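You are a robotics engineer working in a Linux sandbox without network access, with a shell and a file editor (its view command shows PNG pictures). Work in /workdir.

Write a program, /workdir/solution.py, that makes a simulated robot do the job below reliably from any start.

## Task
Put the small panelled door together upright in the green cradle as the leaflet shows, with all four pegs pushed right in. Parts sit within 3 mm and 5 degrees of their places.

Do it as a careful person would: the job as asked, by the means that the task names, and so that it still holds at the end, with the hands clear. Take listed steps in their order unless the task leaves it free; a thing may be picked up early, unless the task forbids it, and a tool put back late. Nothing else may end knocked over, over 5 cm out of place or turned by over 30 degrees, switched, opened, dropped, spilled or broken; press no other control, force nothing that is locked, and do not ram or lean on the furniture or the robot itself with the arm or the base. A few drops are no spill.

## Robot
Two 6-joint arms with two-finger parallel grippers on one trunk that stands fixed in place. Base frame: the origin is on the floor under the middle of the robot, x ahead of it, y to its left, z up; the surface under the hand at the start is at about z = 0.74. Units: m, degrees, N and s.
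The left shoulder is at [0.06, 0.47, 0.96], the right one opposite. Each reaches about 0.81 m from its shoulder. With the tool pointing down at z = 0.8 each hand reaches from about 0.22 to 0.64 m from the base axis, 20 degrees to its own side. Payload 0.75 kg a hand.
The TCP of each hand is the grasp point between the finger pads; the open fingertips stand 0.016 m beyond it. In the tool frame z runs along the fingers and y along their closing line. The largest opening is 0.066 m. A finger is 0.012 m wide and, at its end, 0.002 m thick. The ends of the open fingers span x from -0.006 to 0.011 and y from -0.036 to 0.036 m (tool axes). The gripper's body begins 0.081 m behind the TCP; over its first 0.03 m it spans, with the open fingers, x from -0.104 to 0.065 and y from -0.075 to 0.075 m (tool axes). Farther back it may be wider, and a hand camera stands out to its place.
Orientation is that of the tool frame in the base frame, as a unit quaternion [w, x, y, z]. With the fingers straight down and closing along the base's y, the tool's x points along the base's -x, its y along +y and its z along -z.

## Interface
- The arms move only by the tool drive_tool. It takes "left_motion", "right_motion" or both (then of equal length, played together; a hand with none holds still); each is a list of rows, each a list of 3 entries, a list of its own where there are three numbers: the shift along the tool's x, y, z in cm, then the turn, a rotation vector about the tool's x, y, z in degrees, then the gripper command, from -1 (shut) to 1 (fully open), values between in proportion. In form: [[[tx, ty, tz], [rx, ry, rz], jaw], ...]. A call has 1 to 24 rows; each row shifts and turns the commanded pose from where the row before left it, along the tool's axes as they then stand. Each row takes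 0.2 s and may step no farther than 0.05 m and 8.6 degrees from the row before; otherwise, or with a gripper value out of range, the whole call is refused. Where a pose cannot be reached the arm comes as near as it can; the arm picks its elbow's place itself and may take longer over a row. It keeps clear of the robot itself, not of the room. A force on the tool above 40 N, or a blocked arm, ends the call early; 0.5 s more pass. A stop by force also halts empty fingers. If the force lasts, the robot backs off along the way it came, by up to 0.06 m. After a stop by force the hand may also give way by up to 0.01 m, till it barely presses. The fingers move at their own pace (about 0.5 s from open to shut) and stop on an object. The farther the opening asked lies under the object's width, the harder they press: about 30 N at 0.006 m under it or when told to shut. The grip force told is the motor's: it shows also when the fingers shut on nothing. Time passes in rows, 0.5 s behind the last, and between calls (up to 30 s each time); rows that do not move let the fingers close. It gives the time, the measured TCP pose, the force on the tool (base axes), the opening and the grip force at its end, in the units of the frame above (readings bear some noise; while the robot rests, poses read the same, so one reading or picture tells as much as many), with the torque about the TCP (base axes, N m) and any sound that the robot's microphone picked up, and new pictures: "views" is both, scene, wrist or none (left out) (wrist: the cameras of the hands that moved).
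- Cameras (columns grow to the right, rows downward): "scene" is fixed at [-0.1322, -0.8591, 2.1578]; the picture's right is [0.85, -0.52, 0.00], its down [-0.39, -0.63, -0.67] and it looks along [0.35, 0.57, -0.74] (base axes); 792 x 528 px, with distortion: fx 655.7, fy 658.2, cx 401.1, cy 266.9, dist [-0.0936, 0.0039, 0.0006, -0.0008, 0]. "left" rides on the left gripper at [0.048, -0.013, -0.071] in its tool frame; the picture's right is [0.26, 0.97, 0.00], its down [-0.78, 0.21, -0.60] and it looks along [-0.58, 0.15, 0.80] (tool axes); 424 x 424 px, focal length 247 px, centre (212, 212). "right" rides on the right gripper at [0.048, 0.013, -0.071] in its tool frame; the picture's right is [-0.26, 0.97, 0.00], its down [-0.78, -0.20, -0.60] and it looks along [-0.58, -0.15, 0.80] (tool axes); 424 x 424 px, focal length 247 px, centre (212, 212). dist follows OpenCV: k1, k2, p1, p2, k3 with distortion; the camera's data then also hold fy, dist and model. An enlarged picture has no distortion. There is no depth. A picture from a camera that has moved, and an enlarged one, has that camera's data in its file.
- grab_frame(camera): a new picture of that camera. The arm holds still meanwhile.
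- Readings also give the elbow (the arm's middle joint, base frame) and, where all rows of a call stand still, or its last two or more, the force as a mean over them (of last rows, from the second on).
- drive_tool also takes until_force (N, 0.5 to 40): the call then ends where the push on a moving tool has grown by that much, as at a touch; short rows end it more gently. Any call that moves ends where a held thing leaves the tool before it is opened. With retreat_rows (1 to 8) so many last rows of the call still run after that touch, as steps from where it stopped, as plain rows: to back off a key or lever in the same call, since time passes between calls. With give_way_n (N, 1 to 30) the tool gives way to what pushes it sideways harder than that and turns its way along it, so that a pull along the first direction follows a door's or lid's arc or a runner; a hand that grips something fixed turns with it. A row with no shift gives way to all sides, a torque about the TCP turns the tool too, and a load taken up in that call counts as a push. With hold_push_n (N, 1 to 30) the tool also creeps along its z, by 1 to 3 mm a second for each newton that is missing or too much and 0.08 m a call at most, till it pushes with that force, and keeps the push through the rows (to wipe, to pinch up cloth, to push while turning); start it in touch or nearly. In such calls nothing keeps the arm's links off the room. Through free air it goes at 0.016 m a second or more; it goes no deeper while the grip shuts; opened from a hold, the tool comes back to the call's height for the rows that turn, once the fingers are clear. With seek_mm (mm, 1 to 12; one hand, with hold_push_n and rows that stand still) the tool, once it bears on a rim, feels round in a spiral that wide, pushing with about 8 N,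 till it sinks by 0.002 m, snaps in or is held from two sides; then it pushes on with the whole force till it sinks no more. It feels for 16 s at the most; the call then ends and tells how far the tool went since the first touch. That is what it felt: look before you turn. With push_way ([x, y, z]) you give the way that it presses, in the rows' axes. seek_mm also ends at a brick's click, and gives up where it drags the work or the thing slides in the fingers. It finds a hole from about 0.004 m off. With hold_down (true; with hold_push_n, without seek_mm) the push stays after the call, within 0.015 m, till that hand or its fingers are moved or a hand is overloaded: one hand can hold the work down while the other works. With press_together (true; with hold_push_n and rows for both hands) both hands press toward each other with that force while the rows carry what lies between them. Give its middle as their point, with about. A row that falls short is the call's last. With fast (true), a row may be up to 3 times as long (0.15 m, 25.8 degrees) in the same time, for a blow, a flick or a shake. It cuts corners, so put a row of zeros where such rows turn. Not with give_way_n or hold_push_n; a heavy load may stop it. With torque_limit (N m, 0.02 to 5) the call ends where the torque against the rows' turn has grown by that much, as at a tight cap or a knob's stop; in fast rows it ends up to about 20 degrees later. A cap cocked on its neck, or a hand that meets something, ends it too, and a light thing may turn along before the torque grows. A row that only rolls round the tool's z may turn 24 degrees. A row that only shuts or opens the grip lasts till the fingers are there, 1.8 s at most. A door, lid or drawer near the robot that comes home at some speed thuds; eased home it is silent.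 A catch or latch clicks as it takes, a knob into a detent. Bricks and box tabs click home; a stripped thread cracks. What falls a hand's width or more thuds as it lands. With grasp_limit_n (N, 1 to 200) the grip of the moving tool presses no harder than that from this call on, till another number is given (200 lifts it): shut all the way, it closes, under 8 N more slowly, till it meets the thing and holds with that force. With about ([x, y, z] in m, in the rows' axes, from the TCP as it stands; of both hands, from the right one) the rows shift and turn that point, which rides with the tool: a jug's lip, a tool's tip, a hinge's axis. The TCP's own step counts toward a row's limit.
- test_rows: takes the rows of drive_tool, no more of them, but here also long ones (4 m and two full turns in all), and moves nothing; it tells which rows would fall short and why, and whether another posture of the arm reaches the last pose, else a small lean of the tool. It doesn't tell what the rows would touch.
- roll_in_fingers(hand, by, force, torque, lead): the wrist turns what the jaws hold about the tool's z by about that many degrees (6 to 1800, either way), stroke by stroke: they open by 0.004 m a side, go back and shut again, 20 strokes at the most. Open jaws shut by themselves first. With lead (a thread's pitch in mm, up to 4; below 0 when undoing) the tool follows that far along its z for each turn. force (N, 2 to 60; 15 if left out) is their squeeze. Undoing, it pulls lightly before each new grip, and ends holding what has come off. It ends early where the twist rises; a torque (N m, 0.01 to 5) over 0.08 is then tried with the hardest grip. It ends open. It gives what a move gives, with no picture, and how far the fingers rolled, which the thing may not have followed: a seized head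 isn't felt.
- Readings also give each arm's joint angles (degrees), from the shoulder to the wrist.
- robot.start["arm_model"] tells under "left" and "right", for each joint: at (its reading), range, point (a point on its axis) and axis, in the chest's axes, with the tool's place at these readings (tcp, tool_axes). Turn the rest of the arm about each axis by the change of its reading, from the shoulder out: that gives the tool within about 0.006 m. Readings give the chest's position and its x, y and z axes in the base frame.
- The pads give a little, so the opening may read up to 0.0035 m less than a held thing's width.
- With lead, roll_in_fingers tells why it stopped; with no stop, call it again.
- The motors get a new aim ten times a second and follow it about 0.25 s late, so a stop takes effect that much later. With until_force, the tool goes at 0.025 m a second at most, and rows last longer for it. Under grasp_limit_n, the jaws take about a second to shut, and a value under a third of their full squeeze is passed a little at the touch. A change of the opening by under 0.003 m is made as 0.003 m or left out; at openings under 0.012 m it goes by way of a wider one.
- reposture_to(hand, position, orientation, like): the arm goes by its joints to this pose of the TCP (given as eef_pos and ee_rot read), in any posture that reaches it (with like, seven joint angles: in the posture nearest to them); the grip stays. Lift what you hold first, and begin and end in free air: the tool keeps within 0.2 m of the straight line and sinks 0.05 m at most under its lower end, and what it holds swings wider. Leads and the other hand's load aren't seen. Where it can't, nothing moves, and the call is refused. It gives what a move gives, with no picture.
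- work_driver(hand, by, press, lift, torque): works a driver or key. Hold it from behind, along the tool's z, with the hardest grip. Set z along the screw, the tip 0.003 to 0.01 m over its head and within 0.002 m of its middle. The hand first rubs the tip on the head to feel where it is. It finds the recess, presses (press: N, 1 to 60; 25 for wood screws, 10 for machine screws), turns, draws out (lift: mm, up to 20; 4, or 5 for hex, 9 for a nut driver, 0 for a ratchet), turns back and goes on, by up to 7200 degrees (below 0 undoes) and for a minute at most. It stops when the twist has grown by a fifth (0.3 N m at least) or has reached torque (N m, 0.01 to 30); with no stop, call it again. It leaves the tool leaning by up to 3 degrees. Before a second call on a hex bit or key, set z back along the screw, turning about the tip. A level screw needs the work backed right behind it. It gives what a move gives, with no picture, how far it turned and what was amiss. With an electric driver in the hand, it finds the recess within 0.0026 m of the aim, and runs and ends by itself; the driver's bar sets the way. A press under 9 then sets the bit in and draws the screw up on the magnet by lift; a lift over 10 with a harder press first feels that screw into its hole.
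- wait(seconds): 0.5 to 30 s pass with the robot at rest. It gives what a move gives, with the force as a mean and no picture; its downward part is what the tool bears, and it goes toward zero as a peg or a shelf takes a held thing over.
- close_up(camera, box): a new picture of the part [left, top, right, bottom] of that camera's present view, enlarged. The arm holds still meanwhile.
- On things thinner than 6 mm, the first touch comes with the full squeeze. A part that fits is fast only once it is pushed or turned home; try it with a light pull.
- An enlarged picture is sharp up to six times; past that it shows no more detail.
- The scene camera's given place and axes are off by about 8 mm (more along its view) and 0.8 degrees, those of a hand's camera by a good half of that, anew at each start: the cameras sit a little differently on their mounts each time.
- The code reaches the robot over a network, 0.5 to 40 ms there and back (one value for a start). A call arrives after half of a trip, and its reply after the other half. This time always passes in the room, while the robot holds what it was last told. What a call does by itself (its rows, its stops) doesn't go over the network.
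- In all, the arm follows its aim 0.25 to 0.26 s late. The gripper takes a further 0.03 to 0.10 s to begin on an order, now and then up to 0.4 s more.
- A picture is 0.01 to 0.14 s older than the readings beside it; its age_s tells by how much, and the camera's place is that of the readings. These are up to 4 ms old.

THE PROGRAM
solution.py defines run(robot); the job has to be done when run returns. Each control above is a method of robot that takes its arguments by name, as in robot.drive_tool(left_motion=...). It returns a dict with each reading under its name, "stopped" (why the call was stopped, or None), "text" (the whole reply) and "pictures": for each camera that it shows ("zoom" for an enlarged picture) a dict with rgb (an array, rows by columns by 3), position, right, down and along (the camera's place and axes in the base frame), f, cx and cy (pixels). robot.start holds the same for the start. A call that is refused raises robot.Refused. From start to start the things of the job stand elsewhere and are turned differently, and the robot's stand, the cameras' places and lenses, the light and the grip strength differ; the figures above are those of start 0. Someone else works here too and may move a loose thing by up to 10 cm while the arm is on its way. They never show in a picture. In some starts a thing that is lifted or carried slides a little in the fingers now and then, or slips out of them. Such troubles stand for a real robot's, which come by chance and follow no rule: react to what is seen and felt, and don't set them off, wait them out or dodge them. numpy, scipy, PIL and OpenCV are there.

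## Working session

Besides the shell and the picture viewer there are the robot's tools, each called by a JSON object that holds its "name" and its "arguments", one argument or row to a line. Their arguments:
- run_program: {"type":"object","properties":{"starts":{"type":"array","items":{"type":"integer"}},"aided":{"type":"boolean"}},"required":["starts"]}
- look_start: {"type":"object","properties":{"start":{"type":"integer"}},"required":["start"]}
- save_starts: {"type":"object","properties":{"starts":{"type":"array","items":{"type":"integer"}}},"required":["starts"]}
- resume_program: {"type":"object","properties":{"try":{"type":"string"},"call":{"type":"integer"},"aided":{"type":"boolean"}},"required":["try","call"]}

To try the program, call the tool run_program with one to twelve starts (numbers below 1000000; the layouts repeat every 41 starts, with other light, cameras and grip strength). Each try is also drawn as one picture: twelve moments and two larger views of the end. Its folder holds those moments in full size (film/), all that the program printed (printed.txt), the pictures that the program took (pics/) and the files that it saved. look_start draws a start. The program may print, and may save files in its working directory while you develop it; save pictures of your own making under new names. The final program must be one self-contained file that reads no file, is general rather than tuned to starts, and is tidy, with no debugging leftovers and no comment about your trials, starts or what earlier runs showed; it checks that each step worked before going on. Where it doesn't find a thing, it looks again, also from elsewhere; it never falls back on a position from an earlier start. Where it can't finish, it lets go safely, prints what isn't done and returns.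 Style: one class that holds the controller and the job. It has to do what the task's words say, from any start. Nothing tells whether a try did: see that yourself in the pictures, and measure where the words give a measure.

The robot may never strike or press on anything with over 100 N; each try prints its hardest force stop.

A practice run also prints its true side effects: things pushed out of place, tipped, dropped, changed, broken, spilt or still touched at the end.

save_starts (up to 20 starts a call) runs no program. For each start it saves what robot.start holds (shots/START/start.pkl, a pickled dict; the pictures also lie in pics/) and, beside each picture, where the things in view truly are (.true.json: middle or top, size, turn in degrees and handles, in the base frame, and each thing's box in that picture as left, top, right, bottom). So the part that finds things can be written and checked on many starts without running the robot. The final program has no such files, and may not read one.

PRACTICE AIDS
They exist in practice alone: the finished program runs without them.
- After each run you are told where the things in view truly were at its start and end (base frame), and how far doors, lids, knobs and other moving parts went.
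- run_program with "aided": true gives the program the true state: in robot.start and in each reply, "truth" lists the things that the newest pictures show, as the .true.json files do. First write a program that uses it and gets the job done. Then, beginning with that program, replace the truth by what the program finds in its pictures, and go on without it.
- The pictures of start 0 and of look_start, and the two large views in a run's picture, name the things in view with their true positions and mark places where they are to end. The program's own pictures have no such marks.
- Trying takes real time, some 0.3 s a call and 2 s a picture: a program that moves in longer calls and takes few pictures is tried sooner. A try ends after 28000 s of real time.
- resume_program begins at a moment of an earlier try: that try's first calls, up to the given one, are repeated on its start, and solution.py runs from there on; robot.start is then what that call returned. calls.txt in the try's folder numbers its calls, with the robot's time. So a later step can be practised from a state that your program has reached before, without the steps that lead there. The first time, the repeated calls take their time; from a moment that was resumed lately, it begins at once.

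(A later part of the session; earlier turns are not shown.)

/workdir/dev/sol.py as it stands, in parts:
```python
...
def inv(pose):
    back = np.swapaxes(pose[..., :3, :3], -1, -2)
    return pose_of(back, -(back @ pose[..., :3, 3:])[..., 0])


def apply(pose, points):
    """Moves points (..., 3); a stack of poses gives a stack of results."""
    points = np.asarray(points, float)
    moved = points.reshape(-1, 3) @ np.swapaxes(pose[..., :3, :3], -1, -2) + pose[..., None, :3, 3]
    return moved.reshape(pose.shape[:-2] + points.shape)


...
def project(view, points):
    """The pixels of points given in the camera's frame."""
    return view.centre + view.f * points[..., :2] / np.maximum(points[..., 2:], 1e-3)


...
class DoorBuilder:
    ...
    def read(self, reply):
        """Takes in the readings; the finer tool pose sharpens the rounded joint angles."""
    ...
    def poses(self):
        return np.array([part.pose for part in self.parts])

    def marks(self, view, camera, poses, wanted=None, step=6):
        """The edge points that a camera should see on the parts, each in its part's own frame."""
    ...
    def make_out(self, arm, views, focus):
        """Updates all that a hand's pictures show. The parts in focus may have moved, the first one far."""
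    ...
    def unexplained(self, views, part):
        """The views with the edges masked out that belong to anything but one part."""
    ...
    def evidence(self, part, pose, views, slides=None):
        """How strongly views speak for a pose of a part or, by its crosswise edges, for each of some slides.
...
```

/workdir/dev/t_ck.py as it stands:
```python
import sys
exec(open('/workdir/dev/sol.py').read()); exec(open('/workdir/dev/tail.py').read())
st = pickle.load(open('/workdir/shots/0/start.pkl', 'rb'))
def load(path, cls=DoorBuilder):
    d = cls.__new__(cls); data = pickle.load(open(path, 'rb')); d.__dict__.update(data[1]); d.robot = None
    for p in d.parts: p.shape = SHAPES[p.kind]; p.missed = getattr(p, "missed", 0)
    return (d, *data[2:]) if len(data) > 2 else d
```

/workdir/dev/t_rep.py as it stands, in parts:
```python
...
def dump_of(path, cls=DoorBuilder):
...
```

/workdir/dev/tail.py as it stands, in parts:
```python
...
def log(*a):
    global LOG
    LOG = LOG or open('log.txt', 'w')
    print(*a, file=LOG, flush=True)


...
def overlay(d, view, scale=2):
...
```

{"name": "run_program", "arguments": {
  "starts": [47,51,52,53,54,55],
  "aided": true
}}

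```text
start 47: the program ran to its end; ended at 1855 s after 918 calls; force stops 0; side effects: none; picture: runs/030_start47/film.png
truly, at the start (base frame, m): wide bottom rail middle [0.42, 0.02, 0.781], turned -90.0 degrees; narrow top rail middle [0.355, 0.02, 0.777], turned -90.0 degrees; oak stile middle [0.56, 0.37, 0.864], turned -90.0 degrees; oak stile middle [0.56, 0.295, 0.864], turned -90.0 degrees; oak muntin middle [0.56, 0.225, 0.832], turned -90.0 degrees; walnut panel middle [0.49, -0.205, 0.833], turned -90.0 degrees; maple panel middle [0.49, -0.295, 0.833], turned -90.0 degrees; maple panel middle [0.57, -0.205, 0.833], turned -90.0 degrees; walnut panel middle [0.57, -0.295, 0.833], turned -90.0 degrees; walnut peg middle [0.43, 0.355, 0.775], turned -90.0 degrees; walnut peg middle [0.43, 0.305, 0.775], turned -90.0 degrees; walnut peg middle [0.43, 0.255, 0.775], turned -90.0 degrees; walnut peg middle [0.43, 0.205, 0.775], turned -90.0 degrees; door cradle middle [0.52, 0.02, 0.797], turned -90.0 degrees; panelled door kit board middle [0.47, 0.02, 0.767], turned -90.0 degrees
truly, at the end (base frame, m): wide bottom rail middle [0.52, 0.02, 0.817], turned -90.0 degrees; narrow top rail middle [0.52, 0.02, 0.987], turned -90.0 degrees; oak stile middle [0.52, -0.088, 0.9], turned 90.0 degrees; oak stile middle [0.52, 0.126, 0.9], turned -90.0 degrees; oak muntin middle [0.52, 0.02, 0.904], turned -90.0 degrees; walnut panel middle [0.52, -0.055, 0.904], turned -90.0 degrees; maple panel middle [0.52, -0.01, 0.904], turned -90.0 degrees; maple panel middle [0.52, 0.049, 0.904], turned 90.0 degrees; walnut panel middle [0.52, 0.095, 0.904], turned -90.0 degrees; walnut peg middle [0.513, 0.127, 0.987], turned 73.0 degrees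; walnut peg middle [0.513, -0.088, 0.987], turned 67.0 degrees; walnut peg middle [0.513, 0.127, 0.817], turned -86.0 degrees; walnut peg middle [0.513, -0.088, 0.817], turned 93.0 degrees; oak drawer pull middle [0.405, -0.69, 0.754], turned 87.0 degrees
left stile: the stile slipped out of the fingers
left stile: the stile lies badly for fitting
left light panel: the panel slipped out of the fingers
left light panel: the panel does not go into its joint
left light panel: the panel does not go into its joint
The door is together and pegged.

start 51: the program ran to its end; ended at 318 s after 147 calls; force stops 0; side effects: none; picture: runs/030_start51/film.png
truly, at the start (base frame, m): wide bottom rail middle [0.47, 0.07, 0.781], turned -90.0 degrees; narrow top rail middle [0.405, 0.07, 0.777], turned -90.0 degrees; oak stile middle [0.61, 0.42, 0.864], turned -90.0 degrees; oak stile middle [0.61, 0.345, 0.864], turned -90.0 degrees; oak muntin middle [0.61, 0.275, 0.832], turned -90.0 degrees; walnut panel middle [0.54, -0.155, 0.833], turned -90.0 degrees; maple panel middle [0.54, -0.245, 0.833], turned -90.0 degrees; maple panel middle [0.62, -0.155, 0.833], turned -90.0 degrees; walnut panel middle [0.62, -0.245, 0.833], turned -90.0 degrees; walnut peg middle [0.48, 0.405, 0.775], turned -90.0 degrees; walnut peg middle [0.48, 0.355, 0.775], turned -90.0 degrees; walnut peg middle [0.48, 0.305, 0.775], turned -90.0 degrees; walnut peg middle [0.48, 0.255, 0.775], turned -90.0 degrees; panelled door kit board middle [0.52, 0.07, 0.767], turned -90.0 degrees; door cradle middle [0.57, 0.07, 0.797], turned -90.0 degrees
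truly, at the end (base frame, m): wide bottom rail middle [0.57, 0.07, 0.817], turned -90.0 degrees; narrow top rail middle [0.405, 0.07, 0.777], turned -90.0 degrees; oak stile middle [0.453, 0.485, 0.75], turned 89.0 degrees; oak stile middle [0.61, 0.345, 0.864], turned -90.0 degrees; oak muntin middle [0.61, 0.275, 0.832], turned -90.0 degrees; walnut panel middle [0.54, -0.155, 0.833], turned -90.0 degrees; maple panel middle [0.54, -0.245, 0.833], turned -90.0 degrees; maple panel middle [0.62, -0.155, 0.833], turned -90.0 degrees; walnut panel middle [0.62, -0.245, 0.833], turned -90.0 degrees; walnut peg middle [0.48, 0.405, 0.775], turned -90.0 degrees; walnut peg middle [0.48, 0.355, 0.775], turned -90.0 degrees; walnut peg middle [0.48, 0.305, 0.775], turned -90.0 degrees; walnut peg middle [0.48, 0.255, 0.775], turned -90.0 degrees; door cradle middle [0.57, 0.07, 0.797], turned -90.0 degrees; panelled door kit board middle [0.52, 0.07, 0.767], turned -90.0 degrees
right stile: the stile slipped out of the fingers
right stile: no hand can get a grip on the stile
right stile: no hand can get a grip on the stile
right stile: no hand can get a grip on the stile
right stile: no hand can get a grip on the stile

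start 52: the program ran to its end; ended at 633 s after 294 calls; force stops 0; side effects: none; picture: runs/030_start52/film.png
truly, at the start (base frame, m): wide bottom rail middle [0.47, 0.07, 0.781], turned -90.0 degrees; narrow top rail middle [0.405, 0.07, 0.777], turned -90.0 degrees; oak stile middle [0.61, 0.42, 0.864], turned -90.0 degrees; oak stile middle [0.61, 0.345, 0.864], turned -90.0 degrees; oak muntin middle [0.61, 0.275, 0.832], turned -90.0 degrees; walnut panel middle [0.54, -0.155, 0.833], turned -90.0 degrees; maple panel middle [0.54, -0.245, 0.833], turned -90.0 degrees; maple panel middle [0.62, -0.155, 0.833], turned -90.0 degrees; walnut panel middle [0.62, -0.245, 0.833], turned -90.0 degrees; walnut peg middle [0.48, 0.405, 0.775], turned -90.0 degrees; walnut peg middle [0.48, 0.355, 0.775], turned -90.0 degrees; walnut peg middle [0.48, 0.305, 0.775], turned -90.0 degrees; walnut peg middle [0.48, 0.255, 0.775], turned -90.0 degrees; oak drawer pull middle [0.455, -0.64, 0.754], turned 87.0 degrees; walnut candle block middle [0.535, -0.65, 0.754], turned 98.0 degrees; beech door wedge middle [0.62, -0.64, 0.754], turned 94.0 degrees
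truly, at the end (base frame, m): wide bottom rail middle [0.571, 0.07, 0.817], turned -90.0 degrees; narrow top rail middle [0.405, 0.07, 0.777], turned -90.0 degrees; oak stile middle [0.571, -0.038, 0.9], turned 90.0 degrees; oak stile middle [0.57, 0.177, 0.9], turned -90.0 degrees; oak muntin middle [0.61, 0.275, 0.832], turned -90.0 degrees; walnut panel middle [0.54, -0.155, 0.833], turned -90.0 degrees; maple panel middle [0.54, -0.245, 0.833], turned -90.0 degrees; maple panel middle [0.62, -0.155, 0.833], turned -90.0 degrees; walnut panel middle [0.62, -0.245, 0.833], turned -90.0 degrees; walnut peg middle [0.48, 0.405, 0.775], turned -90.0 degrees; walnut peg middle [0.48, 0.355, 0.775], turned -90.0 degrees; walnut peg middle [0.46, 0.318, 0.775], turned -90.0 degrees; walnut peg middle [0.564, -0.037, 0.817], turned 92.0 degrees; door cradle middle [0.571, 0.07, 0.797], turned -90.0 degrees; panelled door kit board middle [0.52, 0.07, 0.767], turned -90.0 degrees; panelled door leaflet middle [0.842, 0.171, 0.873], turned -88.0 degrees
bottom rail: the bottom rail slid in the fingers
left lower peg: the peg slipped out of the fingers
left lower peg: no hand can get a grip on the peg
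left lower peg: no hand can get a grip on the peg
left lower peg: no hand can get a grip on the peg
left lower peg: no hand can get a grip on the peg

start 53: the program ran to its end; ended at 1794 s after 868 calls; force stops 0; side effects: none; picture: runs/030_start53/film.png
truly, at the start (base frame, m): wide bottom rail middle [0.42, 0.02, 0.781], turned -90.0 degrees; narrow top rail middle [0.355, 0.02, 0.777], turned -90.0 degrees; oak stile middle [0.56, 0.37, 0.864], turned -90.0 degrees; oak stile middle [0.56, 0.295, 0.864], turned -90.0 degrees; oak muntin middle [0.56, 0.225, 0.832], turned -90.0 degrees; walnut panel middle [0.49, -0.205, 0.833], turned -90.0 degrees; maple panel middle [0.49, -0.295, 0.833], turned -90.0 degrees; maple panel middle [0.57, -0.205, 0.833], turned -90.0 degrees; walnut panel middle [0.57, -0.295, 0.833], turned -90.0 degrees; walnut peg middle [0.43, 0.355, 0.775], turned -90.0 degrees; walnut peg middle [0.43, 0.305, 0.775], turned -90.0 degrees; walnut peg middle [0.43, 0.255, 0.775], turned -90.0 degrees; walnut peg middle [0.43, 0.205, 0.775], turned -90.0 degrees; panelled door kit board middle [0.47, 0.02, 0.767], turned -90.0 degrees; door cradle middle [0.52, 0.02, 0.797], turned -90.0 degrees
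truly, at the end (base frame, m): wide bottom rail middle [0.521, 0.019, 0.817], turned -90.0 degrees; narrow top rail middle [0.521, 0.019, 0.987], turned -90.0 degrees; oak stile middle [0.52, -0.088, 0.9], turned 90.0 degrees; oak stile middle [0.521, 0.126, 0.9], turned -90.0 degrees; oak muntin middle [0.521, 0.019, 0.904], turned 90.0 degrees; walnut panel middle [0.521, -0.056, 0.904], turned -90.0 degrees; maple panel middle [0.521, -0.011, 0.904], turned -90.0 degrees; maple panel middle [0.521, 0.048, 0.904], turned -90.0 degrees; walnut panel middle [0.521, 0.094, 0.904], turned -90.0 degrees; walnut peg middle [0.514, 0.126, 0.987], turned 73.0 degrees; walnut peg middle [0.513, -0.088, 0.987], turned 45.0 degrees; walnut peg middle [0.514, 0.126, 0.817], turned 95.0 degrees; walnut peg middle [0.513, -0.088, 0.817], turned 91.0 degrees; oak drawer pull middle [0.405, -0.69, 0.754], turned 87.0 degrees
muntin: the muntin slipped out of the fingers
muntin: the muntin slid in the fingers
top rail: the top rail slipped out of the fingers
The door is together and pegged.

start 54: the program ran to its end; ended at 1721 s after 825 calls; force stops 0; side effects: none; picture: runs/030_start54/film.png
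truly, at the start (base frame, m): wide bottom rail middle [0.42, 0.02, 0.781], turned -90.0 degrees; narrow top rail middle [0.355, 0.02, 0.777], turned -90.0 degrees; oak stile middle [0.56, 0.37, 0.864], turned -90.0 degrees; oak stile middle [0.56, 0.295, 0.864], turned -90.0 degrees; oak muntin middle [0.56, 0.225, 0.832], turned -90.0 degrees; walnut panel middle [0.49, -0.205, 0.833], turned -90.0 degrees; maple panel middle [0.49, -0.295, 0.833], turned -90.0 degrees; maple panel middle [0.57, -0.205, 0.833], turned -90.0 degrees; walnut panel middle [0.57, -0.295, 0.833], turned -90.0 degrees; walnut peg middle [0.43, 0.355, 0.775], turned -90.0 degrees; walnut peg middle [0.43, 0.305, 0.775], turned -90.0 degrees; walnut peg middle [0.43, 0.255, 0.775], turned -90.0 degrees; walnut peg middle [0.43, 0.205, 0.775], turned -90.0 degrees; door cradle middle [0.52, 0.02, 0.797], turned -90.0 degrees; panelled door kit board middle [0.47, 0.02, 0.767], turned -90.0 degrees
truly, at the end (base frame, m): wide bottom rail middle [0.52, 0.02, 0.817], turned -90.0 degrees; narrow top rail middle [0.52, 0.02, 0.987], turned -90.0 degrees; oak stile middle [0.52, -0.088, 0.9], turned 90.0 degrees; oak stile middle [0.52, 0.127, 0.9], turned -90.0 degrees; oak muntin middle [0.52, 0.019, 0.904], turned -90.0 degrees; walnut panel middle [0.521, -0.056, 0.904], turned -90.0 degrees; maple panel middle [0.52, -0.009, 0.904], turned -90.0 degrees; maple panel middle [0.52, 0.05, 0.904], turned -90.0 degrees; walnut panel middle [0.521, 0.095, 0.904], turned -90.0 degrees; walnut peg middle [0.514, 0.127, 0.987], turned 84.0 degrees; walnut peg middle [0.513, -0.088, 0.987], turned 18.0 degrees; walnut peg middle [0.513, 0.127, 0.817], turned -87.0 degrees; walnut peg middle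 [0.513, -0.088, 0.817], turned -85.0 degrees; oak drawer pull middle [0.405, -0.69, 0.754], turned 87.0 degrees
right lower peg: the peg slipped out of the fingers
right light panel: the panel slipped out of the fingers
right upper peg: the peg did not settle in its place
The door is together and pegged.

start 55: the program ran to its end; ended at 1668 s after 777 calls; force stops 0; side effects: none; picture: runs/030_start55/film.png
truly, at the start (base frame, m): wide bottom rail middle [0.37, 0.02, 0.781], turned -90.0 degrees; narrow top rail middle [0.305, 0.02, 0.777], turned -90.0 degrees; oak stile middle [0.51, 0.37, 0.864], turned -90.0 degrees; oak stile middle [0.51, 0.295, 0.864], turned -90.0 degrees; oak muntin middle [0.51, 0.225, 0.832], turned -90.0 degrees; walnut panel middle [0.44, -0.205, 0.833], turned -90.0 degrees; maple panel middle [0.44, -0.295, 0.833], turned -90.0 degrees; maple panel middle [0.52, -0.205, 0.833], turned -90.0 degrees; walnut panel middle [0.52, -0.295, 0.833], turned -90.0 degrees; walnut peg middle [0.38, 0.355, 0.775], turned -90.0 degrees; walnut peg middle [0.38, 0.305, 0.775], turned -90.0 degrees; walnut peg middle [0.38, 0.255, 0.775], turned -90.0 degrees; walnut peg middle [0.38, 0.205, 0.775], turned -90.0 degrees; door cradle middle [0.47, 0.02, 0.797], turned -90.0 degrees; panelled door kit board middle [0.42, 0.02, 0.767], turned -90.0 degrees; panelled door leaflet middle [0.721, 0.023, 0.873], turned -86.0 degrees
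truly, at the end (base frame, m): wide bottom rail middle [0.471, 0.02, 0.817], turned -90.0 degrees; narrow top rail middle [0.471, 0.02, 0.987], turned -90.0 degrees; oak stile middle [0.47, -0.087, 0.9], turned 90.0 degrees; oak stile middle [0.471, 0.127, 0.9], turned -90.0 degrees; oak muntin middle [0.471, 0.021, 0.904], turned -90.0 degrees; walnut panel middle [0.47, -0.055, 0.904], turned 90.0 degrees; maple panel middle [0.471, -0.009, 0.904], turned -90.0 degrees; maple panel middle [0.471, 0.05, 0.904], turned -90.0 degrees; walnut panel middle [0.471, 0.095, 0.904], turned -90.0 degrees; walnut peg middle [0.463, -0.087, 0.987], turned -38.0 degrees; walnut peg middle [0.463, 0.127, 0.817], turned -72.0 degrees; walnut peg middle [0.463, -0.087, 0.817], turned 91.0 degrees; oak drawer pull middle [0.355, -0.69, 0.754], turned 87.0 degrees; walnut candle block middle [0.435, -0.7, 0.754], turned 98.0 degrees
bottom rail: the bottom rail slipped out of the fingers
right dark panel: the panel slipped out of the fingers
The door is together and pegged.
```

```bash
cd /workdir/dev; grep -h -E "DROP|FIND|FOUND" /workdir/runs/030_start*/log.txt | cut -c1-210; ls /workdir/runs/030_start5[12]/ck_fail*; ls /workdir/runs/030_start51/L*.jpg | tail -2; ls /workdir/runs/030_start52/L*.jpg | tail -2
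python3 - <<'EOF'
import glob
from PIL import Image
import numpy as np
a=[Image.open(sorted(glob.glob(f'/workdir/runs/030_start{s}/L*.jpg'))[-1]) for s in (51,52)]
a=[np.array(i.resize((i.width*5//8,i.height*5//8)))[:, :1060] for i in a]
Image.fromarray(np.vstack(a)).save('/workdir/m.png')
EOF
```

```text
[153 t=347 r=241] DROP stile at [-14.78 296.8  305.85]
[157 t=355 r=244] FIND stile stile true [-18. 428.  13.] yaw 90.0 tilt 90 est-true [   4.76 -132.43  294.8 ] rot [0.56 0.11 1.22]
[182 t=432 r=310] FOUND stile true [-18. 428.  13.] yaw 90.0 tilt 90 est-true [-0.22  0.8  -0.57] rot [-98.28  -0.94   1.29] [-15.65 324.98  27.54]
[551 t=1245 r=854] DROP panel at [ -55.27 -186.09  140.7 ]
[555 t=1253 r=860] FIND panel panel true [  0. -75. 145.] yaw -90.0 tilt 90 est-true [ -55.39 -111.12   -4.41] rot [-0.57 -2.8  -0.99]
[581 t=1322 r=907] FOUND panel true [-123. -185.    4.] yaw -92.0 tilt 180 est-true [ 0.16 -0.2  -0.67] rot [ 1.43 89.98 -1.14] [-195.76 -183.12    3.32]
[105 t=229 r=168] DROP stile at [ 13.72 339.16 204.36]
[109 t=238 r=172] FIND stile stile true [ 40. 275. 105.] yaw -90.0 tilt 90 est-true [-26.12  62.93  99.83] rot [-0.22  0.35 -0.22]
[132 t=305 r=225] FOUND stile true [-117.  415.   -9.] yaw 89.0 tilt 0 est-true [ 0.34  0.27 -0.05] rot [-127.      0.36  127.01] [-11.71 414.47  -9.07]
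[253 t=539 r=382] DROP peg at [-110.45  248.45   91.78]
[257 t=547 r=386] FIND peg peg true [-110.  248.   16.] yaw -90.0 tilt 0 est-true [-0.36  0.34 76.01] rot [-0.25  0.05 67.37]
[282 t=617 r=441] FOUND peg true [-90. 335.  16.] yaw -90.0 tilt 0 est-true [124.17   7.41  23.67] rot [ 55.04 115.49 -15.21] [ 24.43 350.39  49.22]
[273 t=611 r=444] DROP muntin at [-18.89 183.23 221.91]
[277 t=620 r=450] FIND muntin muntin true [-89. 179.  26.] yaw -89.0 tilt 180 est-true [ 70.29   4.81 196.12] rot [-0.33 -2.08  0.69]
[299 t=685 r=512] FOUND muntin true [-89. 179.  26.] yaw -89.0 tilt 180 est-true [ 0.06 -0.76  1.12] rot [ 7.94 89.13  8.15] [-161.83  178.14   26.33]
[686 t=1414 r=1007] DROP top rail at [-136.32  -63.6   170.74]
[690 t=1423 r=1011] FIND top rail top rail true [-138.  -65.   18.] yaw -94.0 tilt 90 est-true [  1.78   1.31 152.95] rot [-7.01  2.77 -5.36]
[709 t=1485 r=1067] FOUND top rail true [-138.  -65.   18.] yaw -94.0 tilt 90 est-true [-0.45  0.16  0.14] rot [  0.09   0.12 175.68] [-138.47  -64.86    0.14]
[218 t=476 r=351] DROP peg at [-124.44  218.12   55.12]
[222 t=484 r=355] FIND peg peg true [-134.  195.    8.] yaw -20.0 tilt 90 est-true [ 8.75 23.36 47.21] rot [ 25.05 -13.37  16.42]
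[241 t=536 r=397] FOUND peg true [-134.  195.    8.] yaw -20.0 tilt 90 est-true [-0.25 -0.33 -0.76] rot [ 86.08  52.75 -78.53] [-128.85  209.52    7.33]
[497 t=1107 r=774] DROP panel at [ -17.65 -222.85  237.82]
[501 t=1116 r=778] FIND panel panel true [  0. -76. 145.] yaw -90.0 tilt 90 est-true [ -17.23 -145.76   94.14] rot [ -0.96 -12.39  -3.28]
[527 t=1184 r=823] FOUND panel true [-142. -252.    4.] yaw 135.0 tilt 0 est-true [-0.59 -0.39 -0.51] rot [-34.94  85.1   35.67] [-194.04 -304.1     3.51]
[56 t=145 r=100] DROP bottom rail at [-68.03   3.31 104.87]
[60 t=154 r=104] FIND bottom rail bottom rail true [-68.   4.  22.] yaw -91.0 tilt 90 est-true [ 0.42 -0.48 83.15] rot [ 2.06  0.26 -1.19]
[80 t=222 r=170] FOUND bottom rail true [-68.   4.  22.] yaw -91.0 tilt 90 est-true [-0.53 -0.33  0.14] rot [ -0.01  -0.03 178.96] [-68.53   3.67   0.14]
[344 t=798 r=584] DROP panel at [ -84.69 -149.87  216.62]
[348 t=807 r=587] FIND panel panel true [  50. -225.   74.] yaw -90.0 tilt 90 est-true [-134.7    75.59  142.82] rot [ 0.14 -3.73 -1.  ]
[373 t=877 r=635] FOUND panel true [-163. -151.    4.] yaw -93.0 tilt 180 est-true [-0.2  -0.22 -0.38] rot [-125.72    4.06  125.92] [ -90.37 -155.39    3.52]
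/workdir/runs/030_start51/ck_fail144.pk
/workdir/runs/030_start52/ck_fail291.pk
/workdir/runs/030_start51/L0140.jpg
/workdir/runs/030_start51/L0144.jpg
/workdir/runs/030_start52/L0288.jpg
/workdir/runs/030_start52/L0291.jpg
```

View /workdir/m.png

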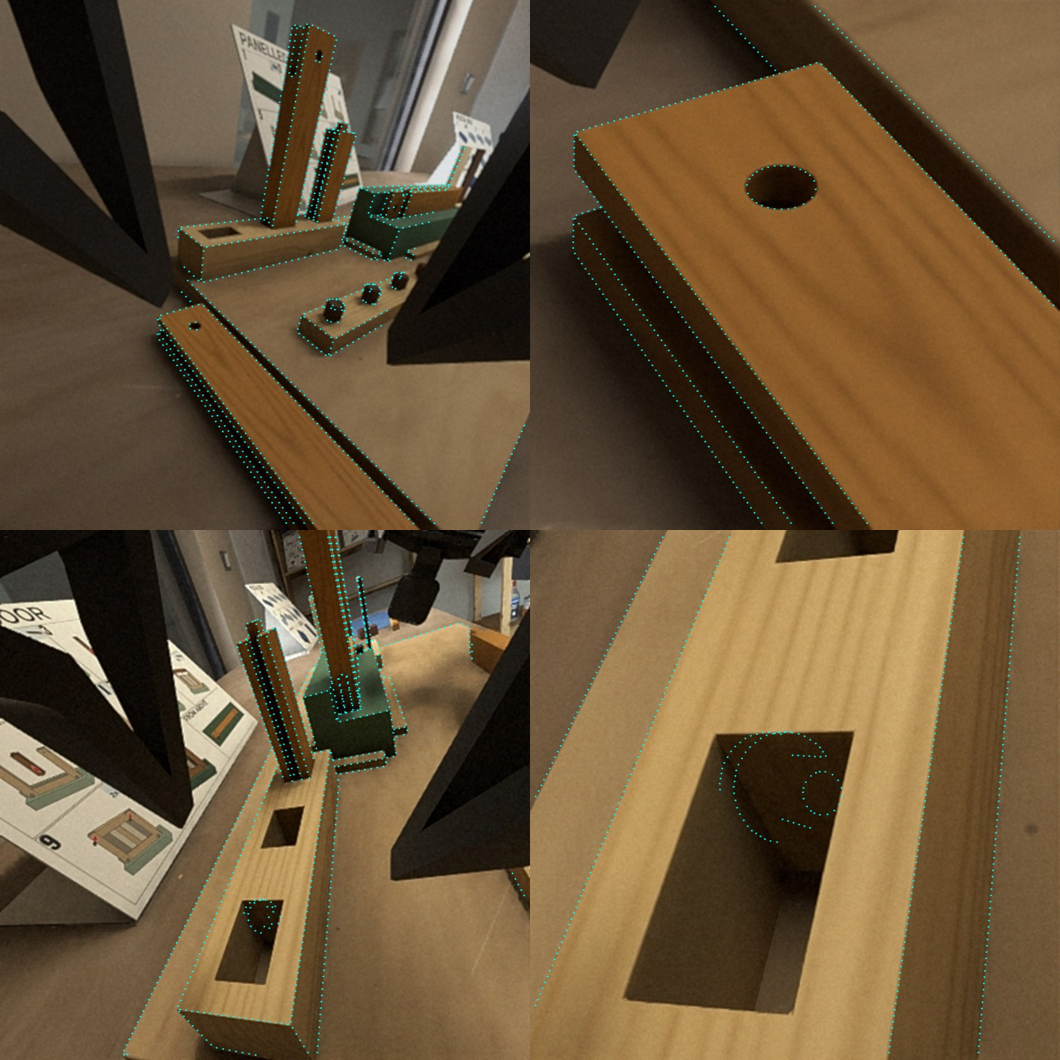

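```bash
cd /workdir/dev; awk '/FIND/{p=1} p{print substr($0,1,150)}' /workdir/runs/030_start52/log.txt | head -30; for s in 47 53 54 55; do awk '/FIND/{p=1} p&&/focus/{printf "%s ", $2} /FOUND/{p=0; print $5}' /workdir/runs/030_start$s/log.txt; done; cat t_find.py
```

```text
[257 t=547 r=386] FIND peg peg true [-110.  248.   16.] yaw -90.0 tilt 0 est-true [-0.36  0.34 76.01] rot [-0.25  0.05 67.37]
[263 t=563 r=394] look left True q=0.86 n=1 dt=0.2 cam [-0.07 -0.05  0.29 -0.03  0.04  0.  ] weak {}
[265 t=568 r=398] look left True q=0.85 n=1 dt=0.1 cam [-0.14  0.03 -0.11  0.01  0.01 -0.07] weak {}
[269 t=581 r=405] look right True q=0.80 n=1 dt=0.1 cam [-0.42  0.13 -0.16  0.04 -0.07 -0.07] weak {}
[271 t=584 r=408] look right True q=0.92 n=1 dt=0.1 cam [ 0.21  0.53  0.02 -0.02  0.05  0.14] weak {}
[275 t=606 r=432] look left True q=0.85 n=2 dt=1.1 cam [-0.2  -0.01 -0.63  0.07  0.03  0.01] weak {'bottom rail2': 0.54, 'stile5': 0.5} 
        focus 0.64 [  2.41   4.25  -1.16 -12.15  13.49 -22.04] sd [0.29 0.27 1.14 0.29 0.38 3.16]
[278 t=610 r=436] look right True q=0.88 n=2 dt=0.6 cam [ 0.2   0.42  0.2  -0.06  0.    0.07] weak {'peg13': 0.27} 
        focus 0.27 [ 0.55 -0.7  -0.94  0.11 -0.51 -0.2 ] sd [0.15 0.12 0.12 0.25 0.26 3.12]
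[282 t=617 r=440] look left True q=0.86 n=2 dt=0.6 cam [-0.26  0.09 -0.3  -0.   -0.03  0.01] weak {'peg13': 0.52} 
        focus 0.52 [ 0.03  0.12 -0.05  0.62 -0.83 -0.57] sd [0.12 0.1  0.12 0.18 0.17 2.3 ]
[282 t=617 r=441] FOUND peg true [-90. 335.  16.] yaw -90.0 tilt 0 est-true [124.17   7.41  23.67] rot [ 55.04 115.49 -15.21] [ 24.43 350.39  49.22]
[282 t=617 r=442] SETBACK left lower peg 1 no hand can get a grip on the peg | offset [-18.44 235.22 -42.29  88.11 -92.71  -3.72]
[285 t=623 r=446] look left True q=0.83 n=2 dt=0.8 cam [-0.02  0.38 -0.38  0.06  0.1   0.05] weak {'stile4': 0.37} 
        focus 0.68 [-1.01  2.26  1.33  1.5   0.66 -0.59] sd [0.19 0.23 0.86 0.26 0.19 2.04]
[285 t=623 r=447] SETBACK left lower peg 2 no hand can get a grip on the peg | offset [-17.03 237.52 -41.28  86.29 -93.3   -4.53]
[288 t=626 r=449] look left True q=0.82 n=2 dt=0.7 cam [0.21 0.23 0.27 0.06 0.06 0.06] weak {'stile4': 0.53} 
        focus 0.67 [ 0.07 -0.02 -0.34  0.2  -0.26 -0.28] sd [0.14 0.14 0.5  0.15 0.14 1.54]
[288 t=626 r=450] SETBACK left lower peg 3 no hand can get a grip on the peg | offset [-17.38 237.56 -41.08  86.05 -93.63  -4.27]
[291 t=630 r=453] look left True q=0.85 n=2 dt=0.6 cam [-0.13 -0.08 -0.21 -0.    0.05 -0.01] weak {'bottom rail2': 0.49} 
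        focus 0.72 [ 0.08 -0.16 -0.08  0.16 -0.09 -0.14] sd [0.11 0.12 0.44 0.13 0.11 1.35]
[291 t=630 r=454] SETBACK left lower peg 4 no hand can get a grip on the peg | offset [-17.46 237.41 -41.09  85.85 -93.81  -4.18]
[291 t=630 r=454] STEP 4 False MB 514 offset [-17.46 237.41 -41.09  85.85 -93.81  -4.18] peg true [-90. 335.  16.] yaw -90.0 tilt 0 est-true [123.3   
[292 t=632 r=455] CHECKPOINT fail291
0.94 0.95 stile
0.95 1.0 panel
0.61 0.57 muntin
0.99 0.98 top
0.9 0.84 peg
1.0 0.95 panel
0.94 0.95 bottom
0.99 1.0 panel
exec(open('/workdir/dev/t_rep.py').read().split("if __name__")[0])
def gather(run, calls):
    views = []
    for c in calls:
        d, arm, vs, focus, _ = dump_of(f'/workdir/runs/{run}/fit{c:04d}.pk'); d.make_out(arm, vs, focus); views += vs
    return d, views
CASES = [('028_start7', (593, 595, 598, 600), (-90, 0, 30), 3, shift(-123.1, -89.05, 0.18)),
         ('028_start16', (618, 620, 624, 626), (-90, 0, 30), 3, shift(-104.4, -102.7, 0.2) @ turn(Z, 25.27)),
         ('028_start16', (644, 646, 651, 653), (-90, 150, 30), 3, shift(-104.4, -102.7, 0.2) @ turn(Z, 25.27))]
if __name__ == '__main__':
  ims = []
  for run, calls, spot, k, true in CASES:
    d, views = gather(run, calls); p = d.parts[k]; t = time.time()
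    best = d.likely_poses(p, views, np.array(spot, float), [p.rack])
    un = d.unexplained(views, p)
    print(run, time.time() - t, 'true merit', d.evidence(p, true, un), [(d.evidence(p, b, un), apply(b, p.shape.middle), b[:3, 1]) for b in best])
    p.pose = best[0] if best else true; p.lost = False
    ims.append(np.hstack([overlay(d, v, 1) for v in views]))
  Image.fromarray(np.vstack(ims)).save('/workdir/m.png')
```

```bash
cd /workdir/dev; cat > t_ver.py <<'EOF'
exec(open('/workdir/dev/t_rep.py').read().split("if __name__")[0])
import re
for run in sorted(glob.glob('/workdir/runs/030_start*')):
    on = False; lines = open(run + '/log.txt').read().split('\n')
    for i, l in enumerate(lines):
        if ' FIND ' in l: on = True
        if 'FOUND' in l and '030_start52' not in run: on = False
        if on and ' look ' in l and 'focus' in lines[i + 1]:
            n = int(l[1:].split()[0])
            d, arm, views, focus, _ = dump_of(f'{run}/fit{n:04d}.pk'); p = focus[0]
            d.make_out(arm, views, focus); un = d.unexplained(views, p)
            e = d.evidence(p, p.pose, un)[0]
            cnt = 0
            for v in un:
                m = d.marks(v, v.camera, d.poses(), [p.number], 3)
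                cnt += len(np.unique(project(v, apply(inv(v.camera), m.places)) // 4, axis=0))
            print(run[-7:], n, p.kind, f'sup {p.support:.2f} ev {e:.0f} cells {cnt} per {e / max(cnt, 1):.2f}')
EOF
python3 t_ver.py
```

```text
start47 178 stile sup 0.94 ev 844 cells 1280 per 0.66
start47 182 stile sup 0.95 ev 820 cells 1215 per 0.68
start47 575 panel sup 0.95 ev 484 cells 776 per 0.62
start47 581 panel sup 1.00 ev 541 cells 850 per 0.64
start51 128 stile sup 0.88 ev 563 cells 1028 per 0.55
start51 132 stile sup 0.94 ev 356 cells 569 per 0.63
start52 275 peg sup 0.64 ev 15 cells 144 per 0.10
start52 278 peg sup 0.27 ev -4 cells 97 per -0.04
start52 282 peg sup 0.52 ev -0 cells 142 per -0.00
start52 285 peg sup 0.68 ev 29 cells 145 per 0.20
start52 288 peg sup 0.67 ev 18 cells 126 per 0.15
start52 291 peg sup 0.72 ev 25 cells 132 per 0.19
start53 295 muntin sup 0.61 ev 311 cells 1319 per 0.24
start53 299 muntin sup 0.57 ev 461 cells 1333 per 0.35
start53 705 top rail sup 0.99 ev 471 cells 661 per 0.71
start53 709 top rail sup 0.98 ev 640 cells 883 per 0.72
start54 237 peg sup 0.90 ev 126 cells 213 per 0.59
start54 241 peg sup 0.84 ev 112 cells 243 per 0.46
start54 521 panel sup 1.00 ev 428 cells 560 per 0.77
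start54 527 panel sup 0.95 ev 607 cells 871 per 0.70
start55 76 bottom rail sup 0.94 ev 965 cells 1471 per 0.66
start55 80 bottom rail sup 0.95 ev 903 cells 1347 per 0.67
start55 368 panel sup 0.99 ev 597 cells 835 per 0.72
start55 373 panel sup 1.00 ev 406 cells 622 per 0.65
```

```bash
cd /workdir/dev; cat > r10.py <<'EOF'
exec(open('/workdir/dev/t_rep.py').read().split("if __name__")[0])
ims = []
for f in sys.argv[1:]:
    d, arm, views, focus, _ = dump_of('/workdir/runs/' + f); d.make_out(arm, views, focus)
    ims.append(np.hstack([overlay(d, v, 1.2) for v in views]))
Image.fromarray(np.vstack(ims)).save('/workdir/m.png')
EOF
python3 r10.py 030_start53/fit0295.pk 030_start53/fit0299.pk; awk '/FOUND muntin/{p=1} p&&/plan|take|SETB|STEP/{print substr($0,1,200)} /STEP 5/{exit}' /workdir/runs/030_start53/log.txt
```

```text
[299 t=685 r=512] plan muntin  cost 2.9 lift 0 dt=0.4 [('left', 30.0, array([ -3.,   0., 101.]), array([0.61, 0.  , 0.79]))] None
[312 t=718 r=526] take left muntin support 0.8156834005100195 opening 28.6 [-0.1   0.   -0.59 -0.    0.07 -0.  ]
[322 t=749 r=544] SETBACK muntin 1 the muntin slid in the fingers | offset [-28.45   0.85  22.23   0.14   0.08   0.22]
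[322 t=749 r=545] plan muntin  cost 2.8 lift 0 dt=0.4 [('left', 30.0, array([-1., -1., 45.]), array([ 0.58, -0.08, -0.81]))] None
[351 t=789 r=581] STEP 5 True MB 556 offset [ 0.19 -0.42 -0.02  0.06  0.04 -1.46] muntin true [  1.  -2. 145.] yaw 88.0 tilt 90 est-true [ 0.31  0.6  -0.52] rot [ 0.06  0.04 -1.47]
```

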